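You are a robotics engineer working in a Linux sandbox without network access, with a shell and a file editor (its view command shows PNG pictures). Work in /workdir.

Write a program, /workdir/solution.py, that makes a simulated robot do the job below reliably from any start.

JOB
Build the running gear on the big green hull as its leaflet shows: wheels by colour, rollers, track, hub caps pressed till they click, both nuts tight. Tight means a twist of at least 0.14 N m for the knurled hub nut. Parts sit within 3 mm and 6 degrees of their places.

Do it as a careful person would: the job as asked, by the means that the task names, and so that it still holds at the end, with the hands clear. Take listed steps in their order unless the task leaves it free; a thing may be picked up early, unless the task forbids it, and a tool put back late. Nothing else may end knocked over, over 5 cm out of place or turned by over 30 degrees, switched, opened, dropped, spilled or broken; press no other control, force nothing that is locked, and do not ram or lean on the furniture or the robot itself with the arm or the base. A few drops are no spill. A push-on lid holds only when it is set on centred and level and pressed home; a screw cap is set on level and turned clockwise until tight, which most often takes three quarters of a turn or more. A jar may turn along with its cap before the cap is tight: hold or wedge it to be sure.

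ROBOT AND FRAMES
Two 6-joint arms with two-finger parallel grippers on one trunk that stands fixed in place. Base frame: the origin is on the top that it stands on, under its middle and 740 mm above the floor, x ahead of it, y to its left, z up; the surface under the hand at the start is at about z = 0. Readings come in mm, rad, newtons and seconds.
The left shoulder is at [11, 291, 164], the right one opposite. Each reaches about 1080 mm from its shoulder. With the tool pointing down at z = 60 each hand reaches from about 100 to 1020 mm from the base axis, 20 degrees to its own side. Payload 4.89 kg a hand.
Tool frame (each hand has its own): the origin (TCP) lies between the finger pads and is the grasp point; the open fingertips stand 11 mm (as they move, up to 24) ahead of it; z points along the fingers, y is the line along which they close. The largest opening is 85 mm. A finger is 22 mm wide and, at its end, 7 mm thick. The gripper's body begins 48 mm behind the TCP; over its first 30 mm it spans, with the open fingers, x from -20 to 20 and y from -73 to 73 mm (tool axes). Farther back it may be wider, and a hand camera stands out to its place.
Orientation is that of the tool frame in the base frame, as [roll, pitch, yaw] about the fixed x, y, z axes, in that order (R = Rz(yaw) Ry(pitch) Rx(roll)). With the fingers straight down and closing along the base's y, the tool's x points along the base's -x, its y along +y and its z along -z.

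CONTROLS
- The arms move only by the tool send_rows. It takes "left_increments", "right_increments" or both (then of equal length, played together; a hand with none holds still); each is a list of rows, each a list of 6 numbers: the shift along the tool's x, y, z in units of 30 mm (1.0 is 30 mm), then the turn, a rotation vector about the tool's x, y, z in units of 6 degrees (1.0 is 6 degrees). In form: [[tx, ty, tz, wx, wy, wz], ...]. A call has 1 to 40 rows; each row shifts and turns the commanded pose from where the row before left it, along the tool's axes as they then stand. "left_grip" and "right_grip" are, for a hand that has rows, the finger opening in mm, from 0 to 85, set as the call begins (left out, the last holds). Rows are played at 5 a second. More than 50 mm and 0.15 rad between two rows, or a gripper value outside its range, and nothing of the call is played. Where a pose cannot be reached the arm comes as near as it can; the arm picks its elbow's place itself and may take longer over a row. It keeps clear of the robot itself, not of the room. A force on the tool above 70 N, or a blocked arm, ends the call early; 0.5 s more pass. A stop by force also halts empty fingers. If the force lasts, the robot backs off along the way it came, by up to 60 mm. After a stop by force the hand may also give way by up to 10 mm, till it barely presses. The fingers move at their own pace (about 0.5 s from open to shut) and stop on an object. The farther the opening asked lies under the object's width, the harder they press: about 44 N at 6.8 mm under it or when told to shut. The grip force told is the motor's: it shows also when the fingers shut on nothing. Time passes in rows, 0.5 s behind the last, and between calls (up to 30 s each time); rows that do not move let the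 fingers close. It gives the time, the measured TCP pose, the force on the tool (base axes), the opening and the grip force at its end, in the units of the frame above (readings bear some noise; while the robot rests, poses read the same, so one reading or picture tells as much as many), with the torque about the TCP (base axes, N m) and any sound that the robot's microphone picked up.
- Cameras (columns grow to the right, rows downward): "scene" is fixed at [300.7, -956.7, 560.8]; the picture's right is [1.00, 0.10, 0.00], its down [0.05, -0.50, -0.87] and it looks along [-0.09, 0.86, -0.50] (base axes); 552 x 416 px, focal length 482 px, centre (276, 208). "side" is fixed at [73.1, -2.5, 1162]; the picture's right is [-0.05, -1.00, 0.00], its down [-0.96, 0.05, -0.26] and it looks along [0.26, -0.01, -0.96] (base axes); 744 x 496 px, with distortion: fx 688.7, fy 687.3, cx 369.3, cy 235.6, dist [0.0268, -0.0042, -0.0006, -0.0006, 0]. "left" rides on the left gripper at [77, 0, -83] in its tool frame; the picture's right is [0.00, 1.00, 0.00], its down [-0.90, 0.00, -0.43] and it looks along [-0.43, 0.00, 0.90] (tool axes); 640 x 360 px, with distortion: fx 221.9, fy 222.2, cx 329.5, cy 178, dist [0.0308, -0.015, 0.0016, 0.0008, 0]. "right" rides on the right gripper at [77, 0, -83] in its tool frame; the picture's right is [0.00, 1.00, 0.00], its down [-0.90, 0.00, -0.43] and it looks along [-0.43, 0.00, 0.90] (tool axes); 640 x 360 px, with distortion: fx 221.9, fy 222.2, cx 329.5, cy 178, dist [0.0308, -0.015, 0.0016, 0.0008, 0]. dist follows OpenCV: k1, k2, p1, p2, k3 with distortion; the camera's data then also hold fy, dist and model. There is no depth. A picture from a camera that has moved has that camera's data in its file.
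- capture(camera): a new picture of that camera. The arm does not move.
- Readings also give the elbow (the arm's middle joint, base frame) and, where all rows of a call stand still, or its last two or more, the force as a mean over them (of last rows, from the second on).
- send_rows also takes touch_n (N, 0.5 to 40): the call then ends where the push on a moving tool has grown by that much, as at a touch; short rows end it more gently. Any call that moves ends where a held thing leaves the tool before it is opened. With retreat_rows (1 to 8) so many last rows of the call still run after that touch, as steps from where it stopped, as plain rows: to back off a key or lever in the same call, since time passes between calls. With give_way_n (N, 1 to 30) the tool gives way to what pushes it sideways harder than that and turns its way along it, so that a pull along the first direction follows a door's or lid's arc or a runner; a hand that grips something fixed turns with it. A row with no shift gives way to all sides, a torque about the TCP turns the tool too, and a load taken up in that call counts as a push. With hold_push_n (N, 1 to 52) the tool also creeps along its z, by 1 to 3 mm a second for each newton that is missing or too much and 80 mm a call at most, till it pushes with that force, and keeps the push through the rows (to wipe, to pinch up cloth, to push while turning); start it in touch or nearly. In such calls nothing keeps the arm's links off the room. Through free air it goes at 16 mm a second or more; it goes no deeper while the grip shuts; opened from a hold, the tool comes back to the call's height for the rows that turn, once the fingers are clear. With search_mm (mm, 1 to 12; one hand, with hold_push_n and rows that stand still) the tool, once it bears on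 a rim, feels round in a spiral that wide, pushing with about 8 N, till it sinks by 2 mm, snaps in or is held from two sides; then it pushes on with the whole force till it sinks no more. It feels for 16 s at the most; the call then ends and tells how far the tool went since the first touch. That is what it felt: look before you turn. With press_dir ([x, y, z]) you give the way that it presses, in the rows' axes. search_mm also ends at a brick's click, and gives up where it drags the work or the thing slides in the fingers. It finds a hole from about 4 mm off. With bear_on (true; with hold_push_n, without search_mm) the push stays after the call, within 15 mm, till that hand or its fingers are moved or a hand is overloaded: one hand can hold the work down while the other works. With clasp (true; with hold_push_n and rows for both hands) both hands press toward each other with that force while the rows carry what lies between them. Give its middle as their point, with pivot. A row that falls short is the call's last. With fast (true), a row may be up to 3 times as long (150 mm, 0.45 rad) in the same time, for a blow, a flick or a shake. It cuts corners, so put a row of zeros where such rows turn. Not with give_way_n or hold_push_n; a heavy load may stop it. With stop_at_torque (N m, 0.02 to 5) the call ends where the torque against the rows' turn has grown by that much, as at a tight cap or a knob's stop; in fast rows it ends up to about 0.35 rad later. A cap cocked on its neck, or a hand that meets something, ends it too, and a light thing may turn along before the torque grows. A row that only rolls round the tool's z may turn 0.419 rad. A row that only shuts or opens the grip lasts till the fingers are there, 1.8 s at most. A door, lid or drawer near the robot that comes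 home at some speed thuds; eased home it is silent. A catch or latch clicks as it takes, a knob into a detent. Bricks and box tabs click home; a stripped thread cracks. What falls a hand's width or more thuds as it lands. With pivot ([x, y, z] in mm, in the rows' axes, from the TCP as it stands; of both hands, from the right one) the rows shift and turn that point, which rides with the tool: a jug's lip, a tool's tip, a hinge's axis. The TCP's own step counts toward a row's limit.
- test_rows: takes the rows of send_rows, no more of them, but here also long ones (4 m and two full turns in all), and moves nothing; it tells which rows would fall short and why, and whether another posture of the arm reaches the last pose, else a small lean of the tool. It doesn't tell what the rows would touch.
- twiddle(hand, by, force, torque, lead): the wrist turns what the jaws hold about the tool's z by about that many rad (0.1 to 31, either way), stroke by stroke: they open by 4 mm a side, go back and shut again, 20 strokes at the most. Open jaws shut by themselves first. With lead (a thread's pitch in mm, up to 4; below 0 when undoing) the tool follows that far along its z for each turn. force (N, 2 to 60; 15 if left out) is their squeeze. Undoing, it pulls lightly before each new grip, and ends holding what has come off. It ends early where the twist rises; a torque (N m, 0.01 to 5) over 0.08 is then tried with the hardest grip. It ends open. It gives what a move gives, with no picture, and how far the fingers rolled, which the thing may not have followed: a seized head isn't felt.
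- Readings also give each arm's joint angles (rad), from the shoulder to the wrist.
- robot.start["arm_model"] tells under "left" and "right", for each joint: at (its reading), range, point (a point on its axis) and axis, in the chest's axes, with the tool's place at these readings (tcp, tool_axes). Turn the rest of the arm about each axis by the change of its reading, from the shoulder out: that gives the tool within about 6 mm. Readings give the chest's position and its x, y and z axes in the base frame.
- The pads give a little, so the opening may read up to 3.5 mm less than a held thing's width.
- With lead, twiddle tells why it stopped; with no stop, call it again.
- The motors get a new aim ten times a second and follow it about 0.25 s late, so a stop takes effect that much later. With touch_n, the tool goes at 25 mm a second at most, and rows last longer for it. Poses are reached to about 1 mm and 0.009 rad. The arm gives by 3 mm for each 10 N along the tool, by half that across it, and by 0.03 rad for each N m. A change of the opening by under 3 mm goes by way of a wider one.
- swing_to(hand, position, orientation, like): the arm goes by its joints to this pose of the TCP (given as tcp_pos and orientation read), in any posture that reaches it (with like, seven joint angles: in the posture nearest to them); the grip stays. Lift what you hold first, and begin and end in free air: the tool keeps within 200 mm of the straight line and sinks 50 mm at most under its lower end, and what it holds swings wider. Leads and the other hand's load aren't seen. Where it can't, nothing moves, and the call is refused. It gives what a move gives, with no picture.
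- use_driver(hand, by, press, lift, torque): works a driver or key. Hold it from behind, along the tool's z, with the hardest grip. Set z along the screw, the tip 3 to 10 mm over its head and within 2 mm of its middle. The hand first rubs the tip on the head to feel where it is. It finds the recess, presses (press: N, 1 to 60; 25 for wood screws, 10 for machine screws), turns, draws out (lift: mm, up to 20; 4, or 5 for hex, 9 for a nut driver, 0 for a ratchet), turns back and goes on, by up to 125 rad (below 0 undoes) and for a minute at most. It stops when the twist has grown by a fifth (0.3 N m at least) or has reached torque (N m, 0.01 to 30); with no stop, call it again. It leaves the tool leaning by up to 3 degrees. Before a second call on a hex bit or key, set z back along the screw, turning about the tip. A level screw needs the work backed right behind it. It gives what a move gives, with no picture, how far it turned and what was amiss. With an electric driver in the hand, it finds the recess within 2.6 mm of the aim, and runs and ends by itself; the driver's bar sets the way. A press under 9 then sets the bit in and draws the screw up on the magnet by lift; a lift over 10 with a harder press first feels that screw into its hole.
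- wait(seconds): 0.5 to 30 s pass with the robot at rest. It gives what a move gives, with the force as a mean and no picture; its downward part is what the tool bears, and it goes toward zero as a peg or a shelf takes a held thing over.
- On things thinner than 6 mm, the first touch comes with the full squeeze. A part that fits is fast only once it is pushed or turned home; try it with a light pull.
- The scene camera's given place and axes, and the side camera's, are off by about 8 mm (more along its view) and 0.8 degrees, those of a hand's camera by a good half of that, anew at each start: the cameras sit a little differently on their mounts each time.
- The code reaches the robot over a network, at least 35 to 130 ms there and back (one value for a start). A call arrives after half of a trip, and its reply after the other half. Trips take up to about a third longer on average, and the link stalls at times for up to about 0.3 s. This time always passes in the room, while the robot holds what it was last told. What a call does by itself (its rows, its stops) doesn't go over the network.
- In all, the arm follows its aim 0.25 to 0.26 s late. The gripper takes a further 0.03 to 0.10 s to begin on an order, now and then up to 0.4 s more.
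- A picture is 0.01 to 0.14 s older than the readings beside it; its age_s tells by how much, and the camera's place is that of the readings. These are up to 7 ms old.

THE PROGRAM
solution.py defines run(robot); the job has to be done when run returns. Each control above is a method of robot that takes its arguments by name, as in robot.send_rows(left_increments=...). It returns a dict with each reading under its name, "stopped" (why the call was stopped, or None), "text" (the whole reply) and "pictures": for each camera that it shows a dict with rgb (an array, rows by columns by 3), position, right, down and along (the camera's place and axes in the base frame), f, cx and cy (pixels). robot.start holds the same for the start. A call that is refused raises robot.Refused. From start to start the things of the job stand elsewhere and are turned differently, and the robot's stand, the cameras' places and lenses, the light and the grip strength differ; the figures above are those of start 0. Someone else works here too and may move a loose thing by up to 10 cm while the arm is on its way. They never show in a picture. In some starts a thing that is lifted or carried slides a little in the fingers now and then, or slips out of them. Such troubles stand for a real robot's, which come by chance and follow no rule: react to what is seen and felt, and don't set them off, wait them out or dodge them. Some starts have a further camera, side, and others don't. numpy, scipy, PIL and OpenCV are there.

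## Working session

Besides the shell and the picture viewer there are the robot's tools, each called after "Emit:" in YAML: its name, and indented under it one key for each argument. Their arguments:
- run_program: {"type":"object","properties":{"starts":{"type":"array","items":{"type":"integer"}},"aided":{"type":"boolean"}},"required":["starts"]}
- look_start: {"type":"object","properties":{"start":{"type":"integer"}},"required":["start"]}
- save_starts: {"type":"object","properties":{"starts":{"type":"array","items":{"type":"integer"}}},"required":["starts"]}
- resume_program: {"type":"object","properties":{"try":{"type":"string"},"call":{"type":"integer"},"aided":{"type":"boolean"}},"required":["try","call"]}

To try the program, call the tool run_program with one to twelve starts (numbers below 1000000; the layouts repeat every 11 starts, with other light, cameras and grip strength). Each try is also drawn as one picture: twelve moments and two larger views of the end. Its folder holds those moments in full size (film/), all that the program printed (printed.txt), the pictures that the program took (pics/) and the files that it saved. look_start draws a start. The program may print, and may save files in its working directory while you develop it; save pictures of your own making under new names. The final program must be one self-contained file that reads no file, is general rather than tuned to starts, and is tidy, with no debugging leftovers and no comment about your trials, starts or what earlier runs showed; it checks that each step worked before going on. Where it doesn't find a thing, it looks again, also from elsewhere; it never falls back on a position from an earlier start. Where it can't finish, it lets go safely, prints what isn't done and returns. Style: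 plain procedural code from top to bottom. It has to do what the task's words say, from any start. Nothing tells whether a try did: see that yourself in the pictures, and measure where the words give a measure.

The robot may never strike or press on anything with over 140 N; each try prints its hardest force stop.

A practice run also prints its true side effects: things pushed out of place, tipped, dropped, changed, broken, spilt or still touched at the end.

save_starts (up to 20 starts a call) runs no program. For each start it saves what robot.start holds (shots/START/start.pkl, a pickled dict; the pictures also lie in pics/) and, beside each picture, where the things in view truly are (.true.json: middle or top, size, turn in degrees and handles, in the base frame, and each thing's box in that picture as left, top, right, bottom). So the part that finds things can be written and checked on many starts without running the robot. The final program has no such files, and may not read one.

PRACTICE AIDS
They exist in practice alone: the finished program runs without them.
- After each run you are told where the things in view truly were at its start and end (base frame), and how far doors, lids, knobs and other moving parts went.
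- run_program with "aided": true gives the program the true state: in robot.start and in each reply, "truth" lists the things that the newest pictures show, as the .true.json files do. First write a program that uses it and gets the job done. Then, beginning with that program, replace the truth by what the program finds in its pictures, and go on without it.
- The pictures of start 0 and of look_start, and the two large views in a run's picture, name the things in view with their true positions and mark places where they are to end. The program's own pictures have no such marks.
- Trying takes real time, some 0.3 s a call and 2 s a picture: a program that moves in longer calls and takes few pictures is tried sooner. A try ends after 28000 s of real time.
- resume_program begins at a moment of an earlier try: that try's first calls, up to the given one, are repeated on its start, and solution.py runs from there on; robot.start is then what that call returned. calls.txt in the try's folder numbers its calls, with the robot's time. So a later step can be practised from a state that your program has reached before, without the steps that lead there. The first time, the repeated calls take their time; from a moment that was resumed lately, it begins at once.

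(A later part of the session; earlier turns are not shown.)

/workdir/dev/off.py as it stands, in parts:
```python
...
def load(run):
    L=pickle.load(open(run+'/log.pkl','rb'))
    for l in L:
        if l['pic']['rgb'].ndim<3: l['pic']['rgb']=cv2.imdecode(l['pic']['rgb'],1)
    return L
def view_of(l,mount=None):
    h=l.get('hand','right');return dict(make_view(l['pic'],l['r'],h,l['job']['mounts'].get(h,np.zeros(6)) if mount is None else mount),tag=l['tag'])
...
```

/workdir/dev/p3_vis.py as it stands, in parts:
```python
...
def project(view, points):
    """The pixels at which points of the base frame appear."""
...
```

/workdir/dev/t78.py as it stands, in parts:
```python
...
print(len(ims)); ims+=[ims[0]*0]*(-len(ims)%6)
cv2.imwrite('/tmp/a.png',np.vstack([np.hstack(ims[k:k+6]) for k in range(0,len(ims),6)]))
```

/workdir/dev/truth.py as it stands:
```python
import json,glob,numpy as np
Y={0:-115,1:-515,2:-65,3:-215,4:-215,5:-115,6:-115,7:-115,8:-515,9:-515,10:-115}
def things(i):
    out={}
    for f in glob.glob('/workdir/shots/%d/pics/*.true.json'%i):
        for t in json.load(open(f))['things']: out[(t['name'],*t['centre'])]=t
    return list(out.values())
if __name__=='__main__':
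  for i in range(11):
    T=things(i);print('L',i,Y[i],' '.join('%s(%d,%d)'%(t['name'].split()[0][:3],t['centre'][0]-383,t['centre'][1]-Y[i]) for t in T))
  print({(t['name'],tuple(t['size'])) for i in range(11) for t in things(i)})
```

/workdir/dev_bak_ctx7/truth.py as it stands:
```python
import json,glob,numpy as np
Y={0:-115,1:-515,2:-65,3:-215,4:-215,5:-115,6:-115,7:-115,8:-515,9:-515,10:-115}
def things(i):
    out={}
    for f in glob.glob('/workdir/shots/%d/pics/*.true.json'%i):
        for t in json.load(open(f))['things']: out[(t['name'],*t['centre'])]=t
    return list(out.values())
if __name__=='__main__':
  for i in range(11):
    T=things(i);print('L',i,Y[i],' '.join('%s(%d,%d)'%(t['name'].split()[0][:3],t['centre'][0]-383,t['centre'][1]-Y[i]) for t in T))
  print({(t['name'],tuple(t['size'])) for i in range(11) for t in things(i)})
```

```bash
cd /workdir; grep -v '^   ! ' runs/022_start10/log.txt | cut -c1-170 | awk 'NR>0' | grep -n -E 'plan|trouble|shut|put|over|home|pulled' | sed -n 1,70p
```

```text
1:c71 t104 0 dark wheel put F[0.0, 0.6, -0.6] M[0.02, 0.06, -0.02] g34.7 foot=2.45 at=[282.8 185.    0. ] 
2:c73 t107 0  plan F[0.2, 0.4, 0.4] M[-0.01, -0.03, 0.0] g42.5 kind=dark  at=[282.8 185. ] ch=[0. 0. 0. 0. 0.] tilt=0 room=13.00 len=60 hand=r 
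3:c80 t114 0  plan F[-0.7, 0.1, 0.3] M[0.02, 0.03, 0.03] g52.5 kind=dark  at=[259.2 167.8] ch=[30. 52.  0.  0.  0.] tilt=180 room=11.10 len=60 hand=r 
4:c91 t132 0 dark wheel shut F[-0.2, -0.5, -0.1] M[-0.01, 0.0, -0.01] g40.2 kind=dark  at=[257.4 167.4] ch=[30. 52.  0.  0.  0.] tilt=180 room=11.10 len=60 hand=r 
5:c96 t142 0 dark wheel put F[0.2, -0.7, 0.6] M[0.0, -0.01, 0.0] g40.2 foot=-2.45 at=[282.8 185.    0. ] 
6:c98 t145 0  plan F[-0.3, 0.7, 0.4] M[0.02, 0.01, -0.03] g48.4 kind=dark  at=[282.8 185. ] ch=[40. 52.  0. -6.  0.] tilt=102 room=9.27 len=60 hand=r 
7:c108 t162 0 dark wheel shut F[-0.9, 0.3, 1.0] M[-0.02, 0.0, 0.02] g40.9 kind=dark  at=[280.8 184.4] ch=[40. 52.  0. -6.  0.] tilt=102 room=9.27 len=60 hand=r 
8:c114 t174 0 dark wheel put F[-1.4, -0.4, -1.0] M[0.04, 0.01, 0.02] g40.9 foot=11.67 at=[282.8 205.    0. ] 
9:c116 t176 0  plan F[0.9, -0.4, 0.6] M[0.02, 0.02, 0.01] g49.0 kind=dark  at=[282.8 205. ] ch=[0. 0. 0. 0. 0.] tilt=0 room=13.00 len=72 hand=r 
11:c125 t194 0 dark wheel shut F[0.1, -0.3, -0.3] M[-0.01, -0.03, -0.02] g34.1 kind=dark  at=[284.  206.7] ch=[0. 0. 0. 0. 0.] tilt=0 room=13.00 len=60 hand=r 
12:c130 t198 0 dark wheel over F[0.8, -0.3, -0.4] M[-0.01, 0.03, -0.02] g34.1 dhull=[-0.3 -0.1  0. ] share=0.69 dheld=[ 0.7 -0.1  0.   0.   0.2 -0. ] met=0.67 
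16:c139 t210 0  home F[0.6, 0.1, 0.2] M[-0.02, 0.0, -0.04] g41.7 shift=[ 0.5 -0.3  1.3] share=0.69 
17:c152 t244 1 roller put F[0.2, -0.7, 1.5] M[0.02, 0.02, 0.02] g15.9 foot=5.93 at=[ 262.4 -254.9    0. ] 
18:c154 t247 1  plan F[0.4, 0.0, -0.1] M[0.02, 0.04, 0.02] g24.1 kind=rolle at=[ 262.4 -254.9] ch=[0. 0. 0. 0. 0.] tilt=0 room=13.00 len=60 hand=r 
19:c161 t266 1  plan F[-0.1, -0.3, 0.4] M[-0.01, -0.01, 0.0] g33.9 kind=rolle at=[ 261.8 -256.5] ch=[110.  52.   0.   0.   0.] tilt=90 room=6.62 len=60 hand=r 
20:c169 t283 1 roller shut F[0.5, 0.2, 0.6] M[0.0, 0.02, 0.02] g15.7 kind=rolle at=[ 261.8 -256.8] ch=[110.  52.   0.   0.   0.] tilt=90 room=6.62 len=60 hand=r 
21:c174 t293 1 roller put F[0.6, -0.6, -0.2] M[-0.02, 0.0, 0.04] g15.7 foot=3.49 at=[ 262.5 -194.9    0. ] 
22:c176 t296 1  plan F[1.1, 0.3, -0.1] M[-0.03, -0.02, -0.01] g23.5 kind=rolle at=[ 262.5 -194.9] ch=[10.  0.  0.  0.  0.] tilt=0 room=13.00 len=60 hand=r 
23:c181 t308 1  plan F[0.0, -0.6, -0.1] M[-0.02, -0.03, -0.01] g33.9 kind=rolle at=[ 264.7 -193.9] ch=[160.  52.   0.   0.   0.] tilt=180 room=10.53 len=60 hand=r 
24:c189 t326 1 roller shut F[1.1, 0.2, 0.6] M[-0.01, -0.01, -0.01] g16.1 kind=rolle at=[ 264.8 -194.7] ch=[160.  52.   0.   0.   0.] tilt=180 room=11.04 len=60 hand=r 
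25:c195 t338 1 roller put F[-0.1, 0.1, 1.0] M[0.0, 0.03, 0.0] g16.1 foot=5.71 at=[ 262.5 -194.9    0. ] 
26:c197 t341 1  plan F[-0.4, -0.5, 0.0] M[0.03, 0.02, 0.04] g24.0 kind=rolle at=[ 262.5 -194.9] ch=[110.  52.   0.   0.   0.] tilt=90 room=6.15 len=60 hand=r 
27:c205 t356 1 roller shut F[0.5, 0.8, -0.5] M[-0.01, 0.0, -0.01] g16.2 kind=rolle at=[ 263.7 -195.4] ch=[110.  52.   0.   0.   0.] tilt=90 room=5.19 len=60 hand=r 
30:c209 t360 1  trouble F[0.3, -0.1, -0.6] M[0.02, -0.01, 0.02] g0.0  
31:c212 t361 1  plan F[-0.5, -0.4, 0.5] M[-0.01, -0.04, 0.0] g44.6 kind=rolle at=[ 164.9 -177.5] ch=[75. 52.  0.  0.  0.] tilt=90 room=6.62 len=60 hand=r 
32:c217 t375 1  plan F[-0.8, 0.9, -0.7] M[0.04, 0.0, 0.01] g29.3 kind=rolle at=[ 334.1 -105.6] ch=[150.  60.  15.   0.   0.] tilt=90 room=11.24 len=60 hand=r 
33:c232 t410 1  pulled F[-0.1, -0.1, 0.7] M[0.02, -0.02, 0.0] g0.1 pull=[-25.   43.3] went=[-25.6  42.3 -16.3] 
34:c235 t413 1  plan F[-0.1, 0.3, 0.3] M[0.02, -0.02, -0.03] g0.1 kind=rolle at=[ 166.1 -156.3] ch=[75. 52.  0.  0.  0.] tilt=90 room=6.62 len=60 hand=r 
35:c240 t425 1  plan F[-0.1, 0.4, -0.6] M[-0.01, -0.02, -0.03] g29.9 kind=rolle at=[ 155.4 -241.8] ch=[75. 52.  0.  0.  0.] tilt=90 room=6.62 len=60 hand=r 
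36:c245 t431 1  plan F[-0.8, -0.2, -0.4] M[-0.02, -0.02, 0.02] g29.9 kind=rolle at=[ 336.  -101.2] ch=[150.  60.  15.   0.   0.] tilt=90 room=9.95 len=60 hand=r 
37:c260 t462 1  pulled F[-0.9, 0.6, -0.1] M[0.0, -0.02, 0.0] g0.1 pull=[-26.  15.] went=[-25.3  15.  -11. ] 
38:c263 t465 1  plan F[-0.5, 0.3, 0.1] M[-0.02, -0.02, 0.01] g0.1 kind=rolle at=[ 335.5 -101.8] ch=[150.  60.  15.   0.   0.] tilt=90 room=10.41 len=60 hand=r 
39:c278 t497 1  pulled F[-0.5, 0.1, -0.4] M[-0.02, -0.01, -0.02] g0.1 pull=[-26.  15.] went=[-25.4  14.7 -11.9] 
40:c281 t500 1  plan F[-0.9, 0.2, 0.5] M[-0.02, 0.03, -0.01] g0.1 kind=rolle at=[ 166.7 -150.9] ch=[75. 52.  0.  0.  0.] tilt=90 room=6.62 len=60 hand=r 
41:c286 t510 1  plan F[-0.3, 0.0, 1.4] M[0.0, -0.02, -0.07] g30.1 kind=rolle at=[ 334.5 -100.3] ch=[150.  60.  15.   0.   0.] tilt=90 room=11.21 len=60 hand=r 
43:c291 t526 1  trouble F[-0.4, 0.5, -1.3] M[-0.04, -0.04, -0.02] g0.1  
44:c294 t527 1  plan F[0.4, -0.4, 0.4] M[-0.01, -0.01, -0.01] g44.6 kind=rolle at=[ 335.7 -102. ] ch=[150.  60.  15.   0.   0.] tilt=90 room=10.24 len=60 hand=r 
45:c306 t556 1  pulled F[-0.1, -0.2, 1.1] M[0.03, 0.02, 0.02] g0.0 pull=[-26.  15.] went=[-25.6  14.2 -11.7] 
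46:c309 t559 1  plan F[0.2, 0.2, -0.8] M[0.0, -0.04, -0.02] g0.0 kind=rolle at=[ 166.5 -153.3] ch=[75. 52.  0.  0.  0.] tilt=90 room=6.62 len=60 hand=r 
47:c314 t570 1  plan F[0.4, -0.2, 0.8] M[0.0, 0.04, 0.03] g30.0 kind=rolle at=[ 336.6 -100.9] ch=[150.  60.  15.   0.   0.] tilt=90 room=9.45 len=60 hand=r 
48:c324 t596 1  pulled F[-0.7, -0.4, 0.1] M[0.02, -0.01, 0.01] g0.0 pull=[-26.  15.] went=[-25.8  14.8 -10.7] 
49:c327 t599 1  plan F[-0.2, 0.2, 0.8] M[-0.03, 0.02, -0.01] g0.0 kind=rolle at=[ 166.8 -150.9] ch=[75. 52.  0.  0.  0.] tilt=90 room=6.62 len=60 hand=r 
50:c332 t610 1  plan F[-0.8, 0.2, -0.6] M[0.0, -0.01, -0.01] g29.9 kind=rolle at=[ 336.7 -100.9] ch=[150.  60.  15.   0.   0.] tilt=90 room=9.35 len=60 hand=r 
51:c347 t642 1  pulled F[0.2, -0.2, -0.6] M[-0.02, 0.02, 0.01] g0.1 pull=[-26.  15.] went=[-26.7  14.5 -11.3] 
52:c350 t645 1  plan F[-0.3, 0.9, 0.1] M[0.02, -0.01, 0.0] g0.1 kind=rolle at=[ 166.2 -152.5] ch=[75. 52.  0.  0.  0.] tilt=90 room=6.62 len=60 hand=r 
53:c355 t658 1  plan F[-0.2, -1.2, 0.0] M[-0.07, 0.02, 0.02] g29.8 kind=rolle at=[ 333.8 -100.1] ch=[140.  60.  15.   0.   0.] tilt=90 room=11.24 len=60 hand=r 
54:c360 t679 1  plan F[0.0, -0.3, -0.3] M[0.03, 0.0, -0.02] g0.0 kind=rolle at=[ 171.2 -118.4] ch=[75. 52.  0.  0.  0.] tilt=90 room=6.62 len=60 hand=r 
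56:c365 t687 1  trouble F[-0.7, -0.5, 0.2] M[-0.01, 0.02, 0.01] g30.1  
57:c368 t688 1  plan F[0.4, -0.3, -0.2] M[-0.02, -0.02, -0.05] g44.9 kind=rolle at=[179.3 -81.6] ch=[90. 52.  0.  0.  0.] tilt=90 room=6.62 len=60 hand=r 
58:c373 t696 1  plan F[-0.1, 1.0, -0.1] M[-0.02, -0.02, -0.01] g29.9 kind=rolle at=[245.7 -53. ] ch=[75. 52.  0.  0.  0.] tilt=90 room=6.62 len=60 hand=r 
59:c378 t700 1  plan F[-0.4, 0.1, 0.6] M[0.02, -0.02, -0.03] g29.9 kind=rolle at=[ 144.7 -322.2] ch=[105.  52.   0.   0.   0.] tilt=90 room=6.62 len=60 hand=r 
60:c383 t708 1  plan F[-0.6, -0.2, 0.1] M[0.02, 0.01, -0.02] g29.9 kind=rolle at=[233.6  -3.5] ch=[ 10.  10. -15.   0.   0.] tilt=90 room=7.27 len=60 hand=r 
61:c388 t744 1  plan F[-0.6, -0.5, 0.1] M[0.02, -0.01, -0.04] g0.0 kind=rolle at=[ 188.5 -374. ] ch=[20. 30. 15.  0.  0.] tilt=90 room=8.31 len=60 hand=r 
62:c393 t759 1  plan F[-0.9, 0.0, 0.0] M[0.02, 0.02, -0.04] g0.0 kind=rolle at=[ 508.3 -285.9] ch=[  0. -20.  30.   0.   0.] tilt=0 room=12.02 len=84 hand=r 
63:c399 t781 1  plan F[0.8, 0.1, -0.1] M[-0.02, -0.02, -0.01] g0.0 kind=rolle at=[ 511.2 -286.2] ch=[  0. -20.  30.   0.   0.] tilt=90 room=11.66 len=96 hand=r 
64:c405 t798 1  plan F[0.0, -0.3, 0.9] M[0.01, 0.01, 0.02] g0.0 kind=rolle at=[ 509.9 -286.8] ch=[  0. -20.  30.   0.   0.] tilt=0 room=12.02 len=84 hand=r 
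66:c411 t816 1  trouble F[-0.3, -0.1, 0.4] M[-0.01, 0.02, -0.02] g0.0  
67:c414 t817 1  plan F[0.0, 0.0, -0.6] M[0.01, 0.01, -0.01] g44.7 kind=rolle at=[ 508.4 -287.9] ch=[  0. -20.  30.   0.   0.] tilt=0 room=12.02 len=84 hand=r 
68:c425 t847 1  pulled F[-0.7, 0.0, -0.4] M[0.04, 0.01, 0.01] g0.2 pull=[  -0. -110.] went=[   0.6 -108.4  -15.3] 
69:c428 t850 1  plan F[0.0, -0.9, -0.6] M[-0.03, -0.03, -0.01] g0.2 kind=rolle at=[ 509.  -323.3] ch=[ 20. -20.   0.   0.   0.] tilt=0 room=9.69 len=108 hand=r 
70:c436 t868 1 roller shut F[-0.4, 1.7, -0.7] M[-0.01, 0.01, 0.01] g16.0 kind=rolle at=[ 509.8 -322.2] ch=[ 20. -20.   0.   0.   0.] tilt=0 room=9.17 len=108 hand=r 
71:c441 t874 1 roller over F[-0.1, 0.2, -0.3] M[0.03, -0.02, 0.0] g16.0 dhull=[-0.1 -0.   0.1] share=0.64 dheld=[ 0.1 -0.4 -0.2 -0.   0.2 -0. ] met=0.69 
75:c448 t882 1  home F[-0.2, 0.2, 0.0] M[0.01, -0.01, 0.0] g24.0 shift=[ 0.3 -0.1 -0.7] share=0.81 
76:c466 t918 2 cap put F[0.4, 0.1, -0.3] M[-0.02, 0.0, 0.01] g16.0 foot=6.06 at=[ 262.4 -254.9    0. ] 
77:c468 t920 2  plan F[0.5, -0.3, 0.5] M[0.01, 0.0, 0.01] g24.0 kind=cap at=[ 262.4 -254.9] ch=[0. 0. 0. 0. 0.] tilt=0 room=13.01 len=60 hand=r 
78:c474 t948 2  plan F[-0.2, 0.0, 0.4] M[0.0, -0.02, 0.01] g33.9 kind=cap at=[ 265.1 -270.6] ch=[0. 0. 0. 0. 0.] tilt=0 room=12.74 len=60 hand=r 
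79:c479 t960 2  plan F[0.2, 0.0, 0.1] M[0.03, 0.0, 0.0] g33.9 kind=cap at=[ 265.9 -270.3] ch=[-70.  52.   0.   0.   0.] tilt=180 room=11.08 len=60 hand=r 
80:c489 t989 2 cap shut F[0.1, -0.8, -0.1] M[-0.02, 0.01, 0.0] g16.1 kind=cap at=[ 265.4 -269.4] ch=[-70.  52.   0.   0.   0.] tilt=180 room=11.08 len=60 hand=r 
83:c497 t997 2  trouble F[-0.8, 0.6, 0.0] M[-0.01, 0.01, 0.03] g0.1  thud
84:c500 t998 2  plan F[0.7, 0.2, 0.3] M[-0.04, 0.03, -0.01] g45.2 kind=cap at=[ 318.5 -242.4] ch=[  0. -10.   0.   0.   0.] tilt=0 room=11.35 len=60 hand=r 
```

```bash
cd /workdir; cat runs/022_start10/printed.txt | head -20; echo; cat runs/022_start4/printed.txt | head; cat dev/x_dev.py | head -70
```

```text
# ================= development only
import pickle, time, traceback, copy
np.set_printoptions(precision=1, suppress=True, linewidth=200)
LOG, TEXT, JOB = [], [], {}


def state(job):
    return copy.deepcopy({k: v for k, v in job.items() if k not in ('robot', 'now')})


def plain(r):
    return {k: v for k, v in r.items() if k not in ('pictures', 'arm_model')}


def dev(job, tag, **k):
    h = job['hand']; r = job['now']
    if 'grasp' in k:
        g = k['grasp']; k = dict(kind=g['thing']['kind'][:5], at=g['thing']['at'][:2], ch=g['choice'][:5].round(), tilt=g['thing']['tilt'], room=g['room'], len=int(g['length']), hand=g['hand'][0])
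    TEXT.append('c%d t%.0f %d %s %s F%s M%s g%.1f %s %s' % (JOB['n'], r['time'], len(job['fitted']), (job['held'] or {}).get('kind', ''), tag, r[h + '_ft_force'], r[h + '_moment'], r[h + '_finger_gap'],
                ' '.join('%s=%s' % (a, '%.2f' % b if isinstance(b, float) else b) for a, b in k.items()), r.get('heard', '')))
    JOB['bad'] = JOB.get('bad', 0) + (tag == 'trouble')
    if JOB['bad'] > 9 or r['time'] > JOB['t0'] + 1800: raise RuntimeError('dev abort')
    if tag in ('shut', 'trouble') or tag == 'left' and len(job['fitted']) > 17:
        JOB['tag'] = tag; look(job)


class Spy:
    def __init__(self, robot):
        self.robot, self.start, self.Refused = robot, robot.start, robot.Refused

    def __getattr__(self, name):
        def call(**k):
            t = time.time(); r = getattr(self.robot, name)(**k); JOB['n'] += 1; JOB['real'][name] = JOB['real'].get(name, 0) + round(time.time() - t, 1)
            if name == 'capture':
                pic = dict(r['pictures'][k['camera']]); pic['rgb'] = cv2.imencode('.png', pic['rgb'])[1]
                job = JOB['job']; tag = JOB.pop('tag', None) or [f.name for f in traceback.extract_stack() if f.name not in ('look', 'call', 'tour', 'dev')][-1]
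                LOG.append(dict(tag=tag, hand=k['camera'], pic=pic, r=plain(job['now']), job=state(job), n=JOB['n'], truth=r.get('truth')))
            elif name == 'test_rows':
                if 'every row is in reach' not in r['text']: TEXT.append('c%d test: %s' % (JOB['n'], r['text'][:300]))
            else:
                extra = {a: b for a, b in r.items() if not a.startswith(('left', 'right', 'chest', 'truth', 'pict', 'text', 'time', 'stopped', 'arm_m', 'head', 'hardest', 'stops so'))}
                if [e for e in extra if 'went since' not in e] or r['stopped'] and 'as was asked' not in r['stopped']: TEXT.append('c%d   ! %s %s' % (JOB['n'], str(r['stopped'])[:110], extra))
                JOB.setdefault('calls', []).append((JOB['n'], name, k, plain(r)))
            return r
        return call


def act(job, control, _act=act, **k):
    JOB['job'] = job
    return _act(job, control, **k)


def print(*a, _print=print):
    TEXT.append('>>> ' + ' '.join(map(str, a)))
    if not str(a[0]).startswith('Trying'): _print(*a)


def run(robot, _run=run):
    JOB.clear(); LOG.clear(); TEXT.clear(); JOB.update(n=0, t0=robot.start['time'], real={}); t = time.time()
    try:
        _run(Spy(robot))
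    except Exception:
        TEXT.append(traceback.format_exc()[-1500:]); print('CRASH')
    finally:
        if 'job' in JOB: TEXT.append('hull %s bench %s' % (JOB['job']['hull'], JOB['job']['bench']))
        TEXT.append('real %.0f cpu %.0f %s' % (time.time() - t, time.process_time(), {a: round(b) for a, b in JOB['real'].items()}))
        pickle.dump(LOG, open('log.pkl', 'wb')); pickle.dump(JOB.get('calls'), open('calls.pkl', 'wb')); open('log.txt', 'w').write('\n'.join(TEXT) + '\n')
```

```bash
cd /workdir; cat dev/off.py | head -60; ls dev/t7*.py dev/t8*.py; sed -n 1,40p dev/t80.py
```

```text
import sys,time,pickle,glob; sys.path.insert(0,'/workdir/dev')
exec(''.join(open(f).read() for f in sorted(glob.glob('/workdir/dev/p[0-9]_*.py'))))
from truth import *
np.set_printoptions(precision=2,suppress=True,linewidth=170)
K={'road':'wheel','idle':'idler','toot':'drive wheel','retu':'roller','hub ':'cap','moul':'track'}
def load(run):
    L=pickle.load(open(run+'/log.pkl','rb'))
    for l in L:
        if l['pic']['rgb'].ndim<3: l['pic']['rgb']=cv2.imdecode(l['pic']['rgb'],1)
    return L
def view_of(l,mount=None):
    h=l.get('hand','right');return dict(make_view(l['pic'],l['r'],h,l['job']['mounts'].get(h,np.zeros(6)) if mount is None else mount),tag=l['tag'])
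def views_of(run,mount=None): return [view_of(l,mount) for l in load(run)]
def mkjob(i,loose=False):
    job=dict(fallen={},hull=np.array([383.,Y[i],0]),bench=np.array([383.,Y[i],0]),fitted=[],loose=[],hand=None,held=None,blocked=[])
    if loose:
        col=iter(['dark wheel','green wheel','tan wheel']*2)
        job['loose']=[dict(tilt=0,kind=K[t['name'][:4]] if t['name'][:4]!='road' else next(col),at=np.r_[t['centre'][:2],0.],yaw=t['yaw']+90) for t in things(i)]
    return job
def draw(view,edges,sc=3):
    a=cv2.resize(view['rgb'][:,:,::-1],None,fx=sc,fy=sc,interpolation=2)
    for u in project(view,edges[:,:3]): cv2.circle(a,tuple(np.int32((u+.5)*sc)),1,(0,0,255),-1)
    return a[::-1,::-1].copy()
M=pickle.load(open('/workdir/dev/mounts.pkl','rb'))

import json
def pic_view(f,gap,mount=np.zeros(6)):
    j=json.load(open(f[:-4]+'.json')); j['rgb']=cv2.imread(f)[:,:,::-1].copy(); hand='left' if 'left' in f else 'right'
    axes=np.array([j['right'],j['down'],j['along']]).T@CAMERA_AXES.T; tcp=np.array(j['position'])-axes@CAMERA_PLACE
    o=OTHER[hand]; r={hand+'_orientation':Rotation.from_matrix(axes).as_euler('xyz'),hand+'_tcp_pos':tcp,hand+'_joint angles':np.zeros(7),hand+'_finger_gap':gap,
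       o+'_orientation':[np.pi,0,np.pi],o+'_tcp_pos':[400,640*MIRROR[hand],420],o+'_joint angles':np.zeros(7)}
    return make_view(j,r,hand,mount)
dev/t7.py
dev/t70.py
dev/t71.py
dev/t72.py
dev/t73.py
dev/t74.py
dev/t75.py
dev/t76.py
dev/t77.py
dev/t78.py
dev/t79.py
dev/t8.py
dev/t80.py
exec(open('/workdir/dev/off.py').read());np.set_printoptions(precision=2)
S=[]
for d in sorted(glob.glob('/workdir/runs/020_*')):
    for l in load(d):
        if l['tag']=='check_over_hull' and l['job']['held']['kind']=='cap': S.append((view_of(l),l['job']['held']))
base=None
for rims in ([(8,0,-1),(8,9.8,1)],[(8,0,-1),(8,9.8,1),(7.7,10,-1)],[(8,0,-1),(8,9.8,1),(7.8,9.8,-1)]):
    RIMS['cap']=rims; F=[fit_held(h,v,[1,.3,.3,.001,.3,.001],(3,1.5,1.5)) for v,h in S]
    D=np.array([f[0]-h['pose'] for f,(v,h) in zip(F,S)])[:,:3]; print(rims,D.mean(0),D.std(0),np.sort([f[1] for f in F])[[0,1,2,7,36]])
```

```bash
cd /workdir; cat dev/p3_vis.py
```

```text
# ---------------------------------------------------------------- cameras

def mounted(view, mount):
    """The view with its camera set on the tool; mount corrects the camera's turn (mrad) and place."""
    axes, fingers = tool_axes(view['pose']), gripper_balls(view['gap'])
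    return dict(view, mount=mount, place=view['pose'][:3] + axes @ (CAMERA_PLACE + mount[3:]),
                axes=axes @ CAMERA_AXES @ Rotation.from_rotvec(mount[:3] / 1000).as_matrix(),
                robot=np.vstack([placed(view['pose'][None], fingers[fingers[:, 0] < 20])[0], *view['arms']]))


def make_view(picture, reading, hand, mount):
    """A hand camera's picture with its lens, its place and the robot's body as it stood."""
    lens = np.array([[picture['f'], 0, picture['cx'] - .5], [0, picture.get('fy', picture['f']), picture['cy'] - .5],
                     [0, 0, 1]])
    pose, other = read_pose(reading, hand), read_pose(reading, OTHER[hand])
    arms = [arm_balls(hand, pose[None])[1][0], *(balls[0] for balls in arm_balls(OTHER[hand], other[None])[:2])]
    return mounted(dict(rgb=picture['rgb'], soft=cv2.GaussianBlur(np.sqrt(np.float32(picture['rgb'])), (0, 0), .6),
                        lens=lens, dist=np.array(picture.get('dist', np.zeros(5)), float), pose=pose, arms=arms,
                        gap=min(reading[hand + '_finger_gap'], 85)), mount)


def project(view, points):
    """The pixels at which points of the base frame appear."""
    seen = (np.asarray(points, float) - view['place']) @ view['axes']
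    depth = np.maximum(seen[..., 2], 1e-6)
    x, y = seen[..., 0] / depth, seen[..., 1] / depth
    r = np.minimum(x * x + y * y, 3.5)
    k1, k2, p1, p2 = view['dist'][:4]
    stretch = 1 + k1 * r + k2 * r * r
    bent = np.stack([x * stretch + 2 * p1 * x * y + p2 * (r + 2 * x * x),
                     y * stretch + p1 * (r + 2 * y * y) + 2 * p2 * x * y], -1)
    bent[r >= 3.5] = -9
    return bent * np.diag(view['lens'])[:2] + view['lens'][:2, 2]


def in_picture(view, pixels, border):
    return ((pixels > border) & (pixels < np.array(view['rgb'].shape[1::-1]) - 1 - border)).all(-1)


def sight_lines(view, pixels):
    """The directions of these pixels in the camera's axes."""
    flat = cv2.undistortPointsIter(np.float64(pixels).reshape(-1, 1, 2), view['lens'], view['dist'], None, None,
                                   (3, 30, 1e-8)).reshape(-1, 2)
    return np.c_[flat, np.ones(len(flat))]


def sample(image, pixels):
    pixels = np.float32(pixels)
    return cv2.remap(image, pixels[..., 0], pixels[..., 1], cv2.INTER_LINEAR)


def behind_blocks(blocks, eye, points, margin):
    """Which points the blocks hide from the eye."""
    hidden = np.zeros(len(points), bool)
    for block in blocks:
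        shear = np.array([[1, 0, 0], [0, 1, 0], [-block[6], 0, 1]])
        start, ray = eye @ shear, (points - eye) @ shear + 1e-9
        a, b = (block[0:6:2] - margin - start) / ray, (block[1:6:2] + margin - start) / ray
        hidden |= np.maximum(np.minimum(a, b).max(1), 0) < np.minimum(np.maximum(a, b).min(1), 1)
    return hidden


def behind_balls(balls, eye, points, margin):
    """Which points the balls hide from the eye."""
    rays, centres = np.float32(unit(points - eye)), balls[:, :3] - eye
    far = np.linalg.norm(centres, axis=1)
    cones = np.sqrt(np.maximum(far ** 2 - (balls[:, 3] + margin) ** 2, 1)) / far
    return ((rays @ np.float32(unit(centres)).T > np.float32(cones))
            & (far < np.linalg.norm(points - eye, axis=1)[:, None])).any(1)


def behind_posts(posts, eye, points, margin):
    """Which points the upright cylinders hide from the eye."""
    posts, ray = np.reshape(posts, (-1, 5)), (points - eye)[:, None] + 1e-9
    a, b = (posts[:, 3] - margin - eye[2]) / ray[..., 2], (posts[:, 4] + margin - eye[2]) / ray[..., 2]
    first, last = np.minimum(a, b), np.minimum(np.maximum(a, b), 1)
    axis = posts[:, :2] - eye[:2]
    nearest = np.clip((axis * ray[..., :2]).sum(2) / (ray[..., :2] ** 2).sum(2), first, last)
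    apart = np.linalg.norm(nearest[..., None] * ray[..., :2] - axis, axis=2)
    return ((first < last) & (apart < posts[:, 2] + margin)).any(1)


def behind_furniture(job, eye, points, margin):
    """Which points the hull, the things round it or the camera's post hide from the eye."""
    hidden = behind_blocks(CAMERA_POST, eye, points, margin)
    for frame, blocks in ((job['hull'], HULL_BLOCKS), (job['bench'], BENCH_BLOCKS)):
        hidden |= behind_blocks(blocks, to_frame(frame, eye), to_frame(frame, points), margin)
    return hidden


def calibrate(views):
    """The camera's mount that best agrees with the features matched between views; None if they are too few."""
    sift, features = cv2.SIFT_create(1500, contrastThreshold=.012, enable_precise_upscale=True), []
    for view in views:
        keys, marks = sift.detectAndCompute(cv2.cvtColor(view['rgb'], cv2.COLOR_RGB2GRAY), None)
        lines = sight_lines(view, [key.pt for key in keys])
        free = ~behind_balls(view['robot'], view['place'], view['place'] + 300 * lines @ view['axes'].T, 8)
        features.append((lines[free], np.sqrt(marks[free] / marks[free].sum(1, keepdims=True))))
    pairs = []
    for a in range(len(views)):
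        for b in range(a):
            if np.linalg.norm(views[a]['place'] - views[b]['place']) > 60:
                alike = features[a][1] @ features[b][1].T
                mate = alike.argmax(1)
                second, first = (1.000001 - np.partition(alike, -2, axis=1)[:, -2:]).T
                for i in np.nonzero((alike.argmax(0)[mate] == np.arange(len(mate))) & (first < .64 * second))[0]:
                    pairs.append([a, b, *features[a][0][i], *features[b][0][mate[i]]])

    def off_line(mount, pairs):
        places = poses[:, :3] + tool_axes(poses) @ (CAMERA_PLACE + mount[3:])
        axes = tool_axes(poses) @ CAMERA_AXES @ Rotation.from_rotvec(mount[:3] / 1000).as_matrix()
        a, b = pairs[:, :2].T.astype(int)
        u, w = np.einsum('nij,nj->ni', axes[a], pairs[:, 2:5]), np.einsum('nij,nj->ni', axes[b], pairs[:, 5:8])
        base = places[b] - places[a]
        slopes = np.c_[np.einsum('nji,nj->ni', axes[a], np.cross(w, base))[:, :2],
                       np.einsum('nji,nj->ni', axes[b], np.cross(base, u))[:, :2]]
        return views[0]['lens'][0, 0] * (base * np.cross(u, w)).sum(1) / np.linalg.norm(slopes, axis=1)

    mount, pairs, poses = np.zeros(6), np.array(pairs), np.array([view['pose'] for view in views])
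    for scale in (4, 1.5, .6, .3):
        pairs = pairs[abs(off_line(mount, pairs)) < 5 * scale] if len(pairs) else pairs
        if len(pairs) < 200:
            return None
        mount = least_squares(off_line, mount, args=(pairs,), loss='cauchy', f_scale=scale).x
    return mount


# ---------------------------------------------------------------- fitting outlines to pictures

def circle_edge(centre, radius, angles):
    c, s = np.cos(angles), np.sin(angles)
    return np.c_[centre + radius * np.c_[c, s, 0 * c], -s, c, 0 * c]


def straight_edge(a, b, count):
    a, b = np.array(a, float), np.array(b, float)
    return np.c_[a + (b - a) * ((np.arange(count) + .5) / count)[:, None], np.tile(unit(b - a), (count, 1))]


def round_edges(shape, at, eye):
    """Points and directions along the rims and flanks that an upright round thing shows from the eye."""
    away = at[:2] - eye[:2]
    heading, far, edges = np.arctan2(away[1], away[0]), np.linalg.norm(away), []
    for radius, height, side in RIMS[shape]:
        angles = np.linspace(0, 2 * np.pi, int(8 + 3 * radius), endpoint=False)
        shown = side * (radius + far * np.cos(angles)) >= 0
        edges.append(circle_edge(at + [0, 0, height], radius, heading + angles[shown]))
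    if shape in SHAPES and far > 40:
        radius, low, high = SHAPES[shape][-1]
        for angle in heading + np.array([1, -1]) * np.arccos(-radius / far):
            foot = at + radius * np.array([np.cos(angle), np.sin(angle), 0])
            edges.append(straight_edge(foot + [0, 0, low + 1], foot + [0, 0, high - 2], int(high / 2.5)))
    return np.vstack(edges)


def find_edges(view, edges, reach):
    """Looks across each expected edge: where the picture's edge lies, its normal and how much to trust it."""
    pixels = project(view, edges[:, :3])
    along = unit(project(view, edges[:, :3] + .1 * edges[:, 3:]) - pixels)
    normal, steps = along[:, ::-1] * [-1, 1], np.arange(-reach - 1, reach + 1.01, .25)
    grid = pixels[:, None] + steps[:, None] * normal[:, None]
    profile = sum(sample(view['soft'], grid + k * along[:, None]) for k in (-1, 0, 1)) / 3
    slope, steps = np.linalg.norm(profile[:, 4:] - profile[:, :-4], axis=2), steps[2:-2]
    peak = (slope[:, 1:-1] >= slope[:, :-2]) & (slope[:, 1:-1] >= slope[:, 2:])
    best, rows = (slope[:, 1:-1] * peak / (1 + (steps[1:-1] / reach) ** 2)).argmax(1) + 1, np.arange(len(edges))
    around = np.clip(best[:, None] + np.arange(-4, 5), 0, len(steps) - 1)
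    weight = np.maximum(slope[rows[:, None], around] - .6 * slope[rows, best, None], 1e-9)
    shift = (weight * steps[around]).sum(1) / weight.sum(1)
    return pixels + shift[:, None] * normal, normal, np.minimum(slope[rows, best] / .8, 1) * peak[rows, best - 1]


def in_sight(view, edges):
    keep = in_picture(view, project(view, edges[:, :3]), 6)
    return edges[keep & ~behind_balls(view['robot'], view['place'], edges[:, :3], 2)]


def fit_outline(sights, move, spread, reaches):
    """Fits the shift that move(shift, points) applies to the edges of sights, [(view, edges)].

    spread is how large each number of the shift may be expected to be.  Returns the shift and the share of the
    edges that were met in the pictures.
    """
    sights, shift = [(view, edges) for view, edges in sights if len(edges) > 5], np.zeros(len(spread))
    if not sights:
        return shift, 0

    def search(edges, view, reach):
        points = move(shift, edges[:, :3])
        return find_edges(view, np.c_[points, move(shift, edges[:, :3] + edges[:, 3:]) - points], reach)

    def misses(guess):
        return np.concatenate([((project(view, move(guess, edges[:, :3])) - pixels) * normal).sum(1)
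                               for (view, edges), (pixels, normal, _) in zip(sights, found)])

    def cost(guess):
        miss = misses(guess) / (.15 * reach + .15)
        return np.r_[np.sqrt(trust) * miss / (1 + miss * miss) ** .35, guess / np.array(spread)]

    for reach in reaches:
        found = [search(edges, view, reach) for view, edges in sights]
        trust = np.concatenate([f[2] for f in found])
        shift = least_squares(lambda x: cost(x - 1), shift + 1, method='lm', max_nfev=60).x - 1
    return shift, np.mean((abs(misses(shift)) < .8) & (trust > .3))


def slide_about(pivot):
    """A move for fit_outline: along x and y, and about the upright through the pivot."""
    def move(shift, points):
        return to_base(np.r_[pivot[:2] + shift[:2], shift[2]], points - [*pivot[:2], 0])
    return move


# ---------------------------------------------------------------- finding the hull

def spot_hull(view):
    """The hull's frame, roughly, from the green top of its side, and how well it matches."""
    step = 3.
    xs, ys = np.arange(200, 650, step), np.arange(-950, 500, step)
    grid = np.dstack([*np.meshgrid(xs, ys, indexing='ij'), np.full((len(xs), len(ys)), HULL_TOP)])
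    light = np.log(cv2.GaussianBlur(view['rgb'], (0, 0), .8).astype(np.float32) + 8)
    green = light[..., 1] - (light[..., 0] + light[..., 2]) / 2
    green = sample(np.clip((green - np.median(green)) / .08, 0, 1), project(view, grid))
    best = (-1, None)
    for yaw in np.arange(-20, 21, 1.):
        inside = np.zeros((81, 161), np.uint8)
        outline = to_base(np.array([0, 0, yaw]), HULL_OUTLINE) / step + [40, 80]
        cv2.fillPoly(inside, [np.int32(np.round(outline[:, ::-1] * 16))], 1, shift=4)
        rim = cv2.dilate(inside, np.ones((11, 11))) - inside
        match = cv2.filter2D(green, -1, np.float32(inside / inside.sum() - rim / rim.sum()), borderType=0)
        i, j = np.unravel_index(match.argmax(), match.shape)
        if match[i, j] > best[0]:
            best = (match[i, j], np.array([xs[i], ys[j], yaw]))
    return best[1], best[0]


def hull_edges(job, view):
    """The edges of the hull and of the round parts on it that this view should show."""
    eye = view['place']
    corners = to_base(job['hull'], np.c_[HULL_OUTLINE, np.full(len(HULL_OUTLINE), HULL_TOP)])
    edges = [straight_edge(corners[0], corners[-1], 80), straight_edge(corners[0], corners[1], 8),
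             straight_edge(corners[-2], corners[-1], 8)]
    for shape, places in (('axle', ROAD_AXLES + END_AXLES), ('pin', ROLLER_PINS)):
        edges += [round_edges(shape, to_base(job['hull'], [*place, 0]), eye) for place in places]
    for step in job['fitted']:
        if step[0] == 'track':
            edges += [round_edges('hub', to_base(job['hull'], [*place, 0]), eye) for place in END_AXLES]
        else:
            edges.append(thing_edges(at_home(job, step), view))
    edges = in_sight(view, np.vstack(edges))
    return edges[~behind_posts(hull_posts(job), eye, edges[:, :3], -.5)]


def fit_hull(job, views, reaches):
    """The hull's frame as these views show it, and the share of its edges that they confirm."""
    sights = [(view, hull_edges(job, view)) for view in views]
    shift, share = fit_outline(sights, slide_about(job['hull']), [2, 2, .5], reaches)
    return job['hull'] + shift, share


def edge_match(view, edges, shifts):
    """For each shift of these edges, how clearly the picture shows each of them."""
    pixels = project(view, edges[:, :3])
    normal = unit(project(view, edges[:, :3] + .1 * edges[:, 3:]) - pixels)[:, ::-1] * [-1, 1]
    pixels = project(view, edges[:, :3] + shifts[:, None])
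    step = sample(view['soft'], pixels + .7 * normal) - sample(view['soft'], pixels - .7 * normal)
    return np.minimum(np.linalg.norm(step, axis=2) / 2, 1)


def place_hull(job, views):
    """Fits the hull from the best of the places round its present frame."""
    shifts = all_of(np.arange(-8, 8.1, .5), np.arange(-8, 8.1, .5), [0])
    sights = [(view, hull_edges(job, view)) for view in views]
    matches = [edge_match(view, edges, shifts) for view, edges in sights if len(edges)]
    if not matches:
        return job['hull'], 0
    best = (np.hstack(matches).mean(1) - .003 * np.linalg.norm(shifts, axis=1)).argmax()
    return fit_hull(dict(job, hull=job['hull'] + shifts[best]), views, (1.5, 1.5))


# ---------------------------------------------------------------- finding loose parts

def table_plan(job, view):
    """The view drawn down onto the table: its tint against the bare table, how unlike it that is, what is in sight."""
    eye = view['place']
    step = max(.7, eye[2] / 280)
    low, high = job['bench'][:2] + TABLE[0], job['bench'][:2] + TABLE[1]
    low, high = np.maximum(low + 3, eye[:2] - 1.3 * eye[2] - 40), np.minimum(high - 3, eye[:2] + 1.3 * eye[2] + 40)
    xs, ys = (low[k] + step * np.arange(max(3, int((high[k] - low[k]) / step / 3)) * 3) for k in (0, 1))
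    grid = np.dstack([*np.meshgrid(xs, ys, indexing='ij'), np.zeros((len(xs), len(ys)))])
    pixels = project(view, grid)
    light = np.log(sample(view['rgb'], pixels).astype(np.float32) + 4)
    coarse = grid[1::3, 1::3].reshape(-1, 3)
    free = in_picture(view, pixels[1::3, 1::3], 3).ravel()
    free[free] = ~(behind_furniture(job, eye, coarse[free], 2) | behind_balls(view['robot'], eye, coarse[free], 2)
                   | behind_blocks(np.array([[-23, 46, -197, 197, 140, 186, 0]]), to_frame(job['hull'], eye),
                                   to_frame(job['hull'], coarse[free]), 0))
    free = free.reshape(len(xs) // 3, len(ys) // 3)
    bare = light[1::3, 1::3]
    blueness = bare[..., 2] - bare[..., 0]
    plain = free & (blueness > .08) & (blueness < .55) & (bare[..., 1] > np.log(45))
    if plain.sum() < 50:
        return None
    usual = np.median(bare[plain], 0)
    plain &= abs(blueness - usual[2] + usual[0]) < .12
    for width in (40, 20):
        weight = cv2.GaussianBlur(np.float32(plain), (0, 0), width / step / 3)[..., None]
        local = (cv2.GaussianBlur(bare * plain[..., None], (0, 0), width / step / 3) + .01 * usual) / (weight + .01)
        plain &= (bare - local).mean(2) > -.35
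    tint = light - cv2.resize(np.float32(local), None, fx=3, fy=3)
    hue = np.hypot(tint[..., 2] - tint[..., 0], 1.5 * tint[..., 1] - .75 * (tint[..., 0] + tint[..., 2]))
    odd = np.clip(np.maximum((hue - .06) / .2, (-tint.mean(2) - .3) / .4), 0, 1)
    free = np.kron(free, np.ones((3, 3), bool))
    return dict(view=view, origin=low, step=step, tint=tint, odd=np.float32(odd * free), free=np.float32(free))


def plan_cells(plan, points):
    """The cells (column, row) of the plan at which these points appear."""
    eye = plan['view']['place']
    below = eye[:2] + (points[..., :2] - eye[:2]) * (eye[2] / (eye[2] - points[..., 2:]))
    return ((below - plan['origin']) / plan['step'])[..., ::-1]


def match_shape(plan, thing):
    """Slides the silhouette of a round part about its place: the part where it matches best, and how well."""
    eye, rims = plan['view']['place'], rim_points(thing)
    middle = thing['at'] + [0, 0, middle_height(thing)]
    centre = plan_cells(plan, middle)
    outline = plan_cells(plan, rims) - centre
    half = int(abs(outline).max() + 5 / plan['step'])
    inside = np.zeros((2 * half + 1,) * 2, np.uint8)
    cv2.fillConvexPoly(inside, cv2.convexHull(np.int32(np.round((outline + half) * 16))), 1, shift=4)
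    depth, apart = (cv2.distanceTransform(m, cv2.DIST_L2, 3) * plan['step'] for m in (inside, 1 - inside))
    inner, rim = np.float32((depth > 1.2) * (1 + 3 * (depth < 5))), np.float32((apart > 1.2) & (apart < 5))
    size = 2 * (half + int(10 / plan['step'])) + 1
    odd, free = (cv2.getRectSubPix(plan[key], (size, size), tuple(map(float, centre))) for key in ('odd', 'free'))
    odd_in, free_in, odd_rim, free_rim = (cv2.matchTemplate(image, mask / mask.sum(), cv2.TM_CCORR)
                                          for mask in (inner, rim) for image in (odd, free))
    match = odd_in / np.maximum(free_in, .75) - odd_rim / np.maximum(free_rim, .1) - np.maximum(.6 - free_rim, 0)
    match = cv2.GaussianBlur(match, (0, 0), .8)
    i, j = np.unravel_index(match.argmax(), match.shape)
    at = thing['at'] + np.r_[(np.array([i, j]) - len(match) // 2) * plan['step'] * (1 - middle[2] / eye[2]), 0]
    return dict(thing, at=at, match=match[i, j], range=np.linalg.norm(at - eye))


def name_by_colour(shape, tint):
    """The kind of part that has this shape and this tint against the table, or None."""
    shade, warmth, green = tint.mean(), tint[0] - tint[2], tint[1] - (tint[0] + tint[2]) / 2
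    if shape == 'wheel':
        if warmth < -.1:
            return 'idler'
        if green > .11 and green > .35 * warmth:
            return 'green wheel'
        if warmth > .5 and green < -.09:
            return 'drive wheel'
        if .42 < warmth < .9 and -.07 < green < .04:
            return 'tan wheel'
        return 'dark wheel' if warmth < .38 and shade < -.45 else None
    if shape == 'nut':
        return 'nut' if warmth > .65 and .05 < green < .35 * warmth else None
    if shape == 'cap':
        return 'cap' if .15 < warmth < .5 and shade > -.15 else None
    return 'roller' if warmth < .4 and shade < -.3 else None


def top_tint(plan, thing):
    """The tint of a round part's upper side against the bare table."""
    radius, _, top = SHAPES[SHAPE_OF[thing['kind']]][-1]
    radii, height = ((1, 2, 3), radius) if is_lying(thing) else (radius * np.array([.55, .7, .8]), top)
    face = np.vstack([circle_edge(thing['at'] + [0, 0, height], r, np.radians(np.arange(0, 360, 20))) for r in radii])
    return np.median(sample(plan['tint'], plan_cells(plan, face[:, :3])[None])[0], 0)


def match_fallen(job, plan, thing):
    """Matches a part that may stand, lie or be upside down.  From afar, where they look alike, upright goes first."""
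    shape = SHAPE_OF[thing['kind']]
    postures = [(0, 0)] + [(yaw, LYING_TILT[shape]) for yaw in range(0, 180, 15)]
    if shape == 'wheel':
        postures += [(yaw + 180, tilt or 180) for yaw, tilt in postures]
    fits = [match_shape(plan, dict(thing, yaw=yaw, tilt=tilt)) for yaw, tilt in postures]
    fits.sort(key=lambda part: -part['match'])
    close = [part for part in fits if part['match'] > max(fits[0]['match'] - .2, .55)]
    close = [part for rank, part in enumerate(close) if rank < 6 or not is_lying(part)]

    def merit(part):
        share = measure(job, part, [plan['view']], (2, 1.5))[1]
        return part['match'] + share + (0 if part['tilt'] else max(part['range'] - 200, 0) / 700)

    return max(close, key=merit) if len(close) > 1 else fits[0]


def see_parts(job, plan):
    """The round parts on the table in this plan.  They stand upright, unless one of their shape has fallen."""
    depth = cv2.distanceTransform(np.uint8(cv2.medianBlur(plan['odd'], 5) > .5), cv2.DIST_L2, 5) * plan['step']
    width = 2 * int(8 / plan['step']) + 1
    peaks = np.argwhere((depth >= cv2.dilate(depth, np.ones((width, width)))) & (depth > 3.5) & (depth < 34))
    eye, tried, parts = plan['view']['place'], [], []
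    for i, j in peaks[np.argsort(-depth[tuple(peaks.T)])]:
        below = plan['origin'] + plan['step'] * np.array([i, j])
        if any(np.linalg.norm(below - other) < 10 for other in tried):
            continue
        tried.append(below)
        for shape in SHAPES:
            if .35 < depth[i, j] / SHAPES[shape][0][0] < 1.7:
                at = np.r_[below + (eye[:2] - below) * SHAPES[shape][-1][2] / 2 / eye[2], 0]
                part = make_thing(job['fallen'].get(shape, shape), at)
                part = match_fallen(job, plan, part) if shape in job['fallen'] else match_shape(plan, part)
                if not (shape == 'wheel' and is_lying(part)):
                    part['kind'] = name_by_colour(shape, top_tint(plan, part))
                if part['kind'] and part['match'] > .55:
                    parts.append(dict(part, names=[part['kind']]))
    kept = []
    for part in sorted(parts, key=lambda part: -part['match']):
        if not any(overlap(part, other) for other in kept):
            kept.append(part)
    return kept


def overlap(a, b):
    reach = sum(WIDTH[SHAPE_OF[thing['kind']]] for thing in (a, b)) / 2
    return np.linalg.norm(a['at'][:2] - b['at'][:2]) < .8 * reach


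def see_track(plan):
    """The track, if this plan shows most of it."""
    scale, eye = 2.5 / plan['step'], plan['view']['place']
    dark = plan['odd'] * (plan['tint'].mean(2) < -.45)
    dark = cv2.dilate(np.float32(dark), np.ones((2, 2)))
    dark = cv2.resize(dark, None, fx=1 / scale, fy=1 / scale, interpolation=cv2.INTER_AREA)
    grow, best = eye[2] / (eye[2] - TRACK_HEIGHT / 2), (0, None, None)
    lines = [(track_line(radius, 4)[0][:, :2], weight) for radius, weight in ((20.5, 1), (7, -.5), (34, -.5))]
    for yaw in np.arange(-90, 90, 1.5):
        stencil = np.zeros((181, 181), np.float32)
        for line, weight in lines:
            cells = np.int32(np.round(to_base(np.array([0, 0, yaw]), line) * grow / 2.5 + 90))
            np.add.at(stencil, tuple(cells.T), weight / len(cells))
        for flip in (0, 180):
            match = cv2.filter2D(dark, -1, stencil[::-1, ::-1].copy() if flip else stencil, borderType=0)
            i, j = np.unravel_index(match.argmax(), match.shape)
            if match[i, j] > best[0]:
                best = (match[i, j], plan['origin'] + (np.array([i, j]) + .5) * 2.5 - plan['step'] / 2, yaw + flip)
    match, below, yaw = best
    if match < .45:
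        return None
    at = np.r_[eye[:2] + (below - eye[:2]) / grow, 0]
    return dict(make_thing('track', at, yaw), match=match, range=np.linalg.norm(at - eye))


def track_edges(thing, view):
    """Of each stretch of the track, the foot of the side that faces the camera and the top of the other side."""
    frame, edges = np.r_[thing['at'][:2], thing['yaw']], []
    for radius, outward in ((TRACK_OUTSIDE, 1), (TRACK_INSIDE, -1)):
        points, along = track_line(radius, 4)
        normal = outward * along[:, [1, 0, 2]] * [1, -1, 0]
        facing = ((to_frame(frame, view['place']) - points) * normal).sum(1) > 0
        points[:, 2] = thing['at'][2] + np.where(facing, 0, TRACK_HEIGHT)
        edges.append(np.c_[to_base(frame, points), to_base(frame * [0, 0, 1], along)])
    return np.vstack(edges)


def silhouette_edges(thing, view):
    """The outline that the cylinders of a round part have together in a view."""
    cylinders, edges = np.split(rim_points(thing), len(SHAPES[SHAPE_OF[thing['kind']]])), []
    outlines = [cv2.convexHull(np.float32(project(view, points))) for points in cylinders]
    for points in cylinders:
        corners = points[cv2.convexHull(np.float32(project(view, points)), returnPoints=False).ravel()]
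        edges += [straight_edge(a, b, 1 + int(np.linalg.norm(b - a) / 3))
                  for a, b in zip(corners, np.roll(corners, 1, axis=0))]
    edges = np.vstack(edges)
    return edges[[all(cv2.pointPolygonTest(outline, tuple(pixel), True) < .3 for outline in outlines)
                  for pixel in project(view, edges[:, :3])]]


def thing_edges(thing, view):
    """Points and directions along the edges that a part should show in a view."""
    if thing['kind'] == 'track':
        return in_sight(view, track_edges(thing, view))
    if thing['tilt']:
        return in_sight(view, silhouette_edges(thing, view))
    edges = in_sight(view, round_edges(SHAPE_OF[thing['kind']], thing['at'], view['place']))
    if thing['kind'] == 'drive wheel':
        edges = edges[edges[:, 2] > thing['at'][2] + 1]
    return edges[~behind_posts(posts_of(thing)[-1], view['place'], edges[:, :3], -.5)]


def measure(job, thing, views, reaches=(3, 1.5, 1.5)):
    """The thing at the place that its edges show, and the share of the edges that were met."""
    sights = []
    for view in views:
        edges = thing_edges(thing, view)
        sights.append((view, edges[~behind_furniture(job, view['place'], edges[:, :3], 1)]))
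    turning = 1 if thing['kind'] == 'track' else 10 if is_lying(thing) else .01
    shift, share = fit_outline(sights, slide_about(thing['at']), [3, 3, turning], reaches)
    return dict(thing, at=thing['at'] + [*shift[:2], 0], yaw=thing['yaw'] + shift[2]), share


def shows_underside(thing, view):
    """Whether a small standing part is upside down: a cap or a roller then shows its hole, a nut lacks its groove."""
    top = thing['at'] + [0, 0, SHAPES[thing['kind']][-1][2]]
    radii = (7.25, 8.5, 9.75) if thing['kind'] == 'nut' else (1.5, 4.7, 1.5)
    rings = np.array([circle_edge(top, radius, np.radians(np.arange(0, 360, 6)))[:, :3] for radius in radii])
    light = np.log(sample(view['soft'], project(view, rings)).mean(2) ** 2 + 4)
    return np.median((light[0] + light[2]) / 2 - light[1]) < (.026 if thing['kind'] == 'nut' else -.15)


def fit_held(held, view, spread, reaches):
    """The tool's pose in the held thing's frame as the view shows it, and the share of the edges that were met."""
    pose = held['pose']
    view = mounted(dict(view, pose=pose, arms=[]), view['mount'])

    def move(shift, points):
        return (points - pose[:3] - shift[:3]) @ tool_axes(pose + shift) @ tool_axes(pose).T + pose[:3]

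    edges = thing_edges(make_thing(held['kind'], [0, 0, 0]), view)
    shift, share = fit_outline([(view, edges)], move, spread, reaches)
    return pose + shift, share
```

```bash
cd /workdir; cat > dev/t81.py <<'E'
exec(open('/workdir/dev/off.py').read())
L=load('/workdir/runs/022_start10')
sel=[l for l in L if 205<=l['n']<=246][:9]
ims=[]
for l in sel:
    v=view_of(l); a=v['rgb'][:,:,::-1].copy()
    for th in l['job']['loose']:
        if th['kind']=='roller':
            u=project(v,th['at']+[0,0,8]); cv2.circle(a,tuple(np.int32(u)),12,(0,0,255) if th['tilt'] else (0,255,0),1)
    a=a[::-1,::-1].copy(); cv2.putText(a,'%s %d'%(l['tag'],l['n']),(5,15),0,.5,(0,255,255)); ims.append(a)
while len(ims)%3: ims.append(0*ims[0])
cv2.imwrite('/tmp/a.png',np.vstack([np.hstack(ims[i:i+3]) for i in range(0,len(ims),3)]))
E
python3 dev/t81.py
```

```text
(no output)
```

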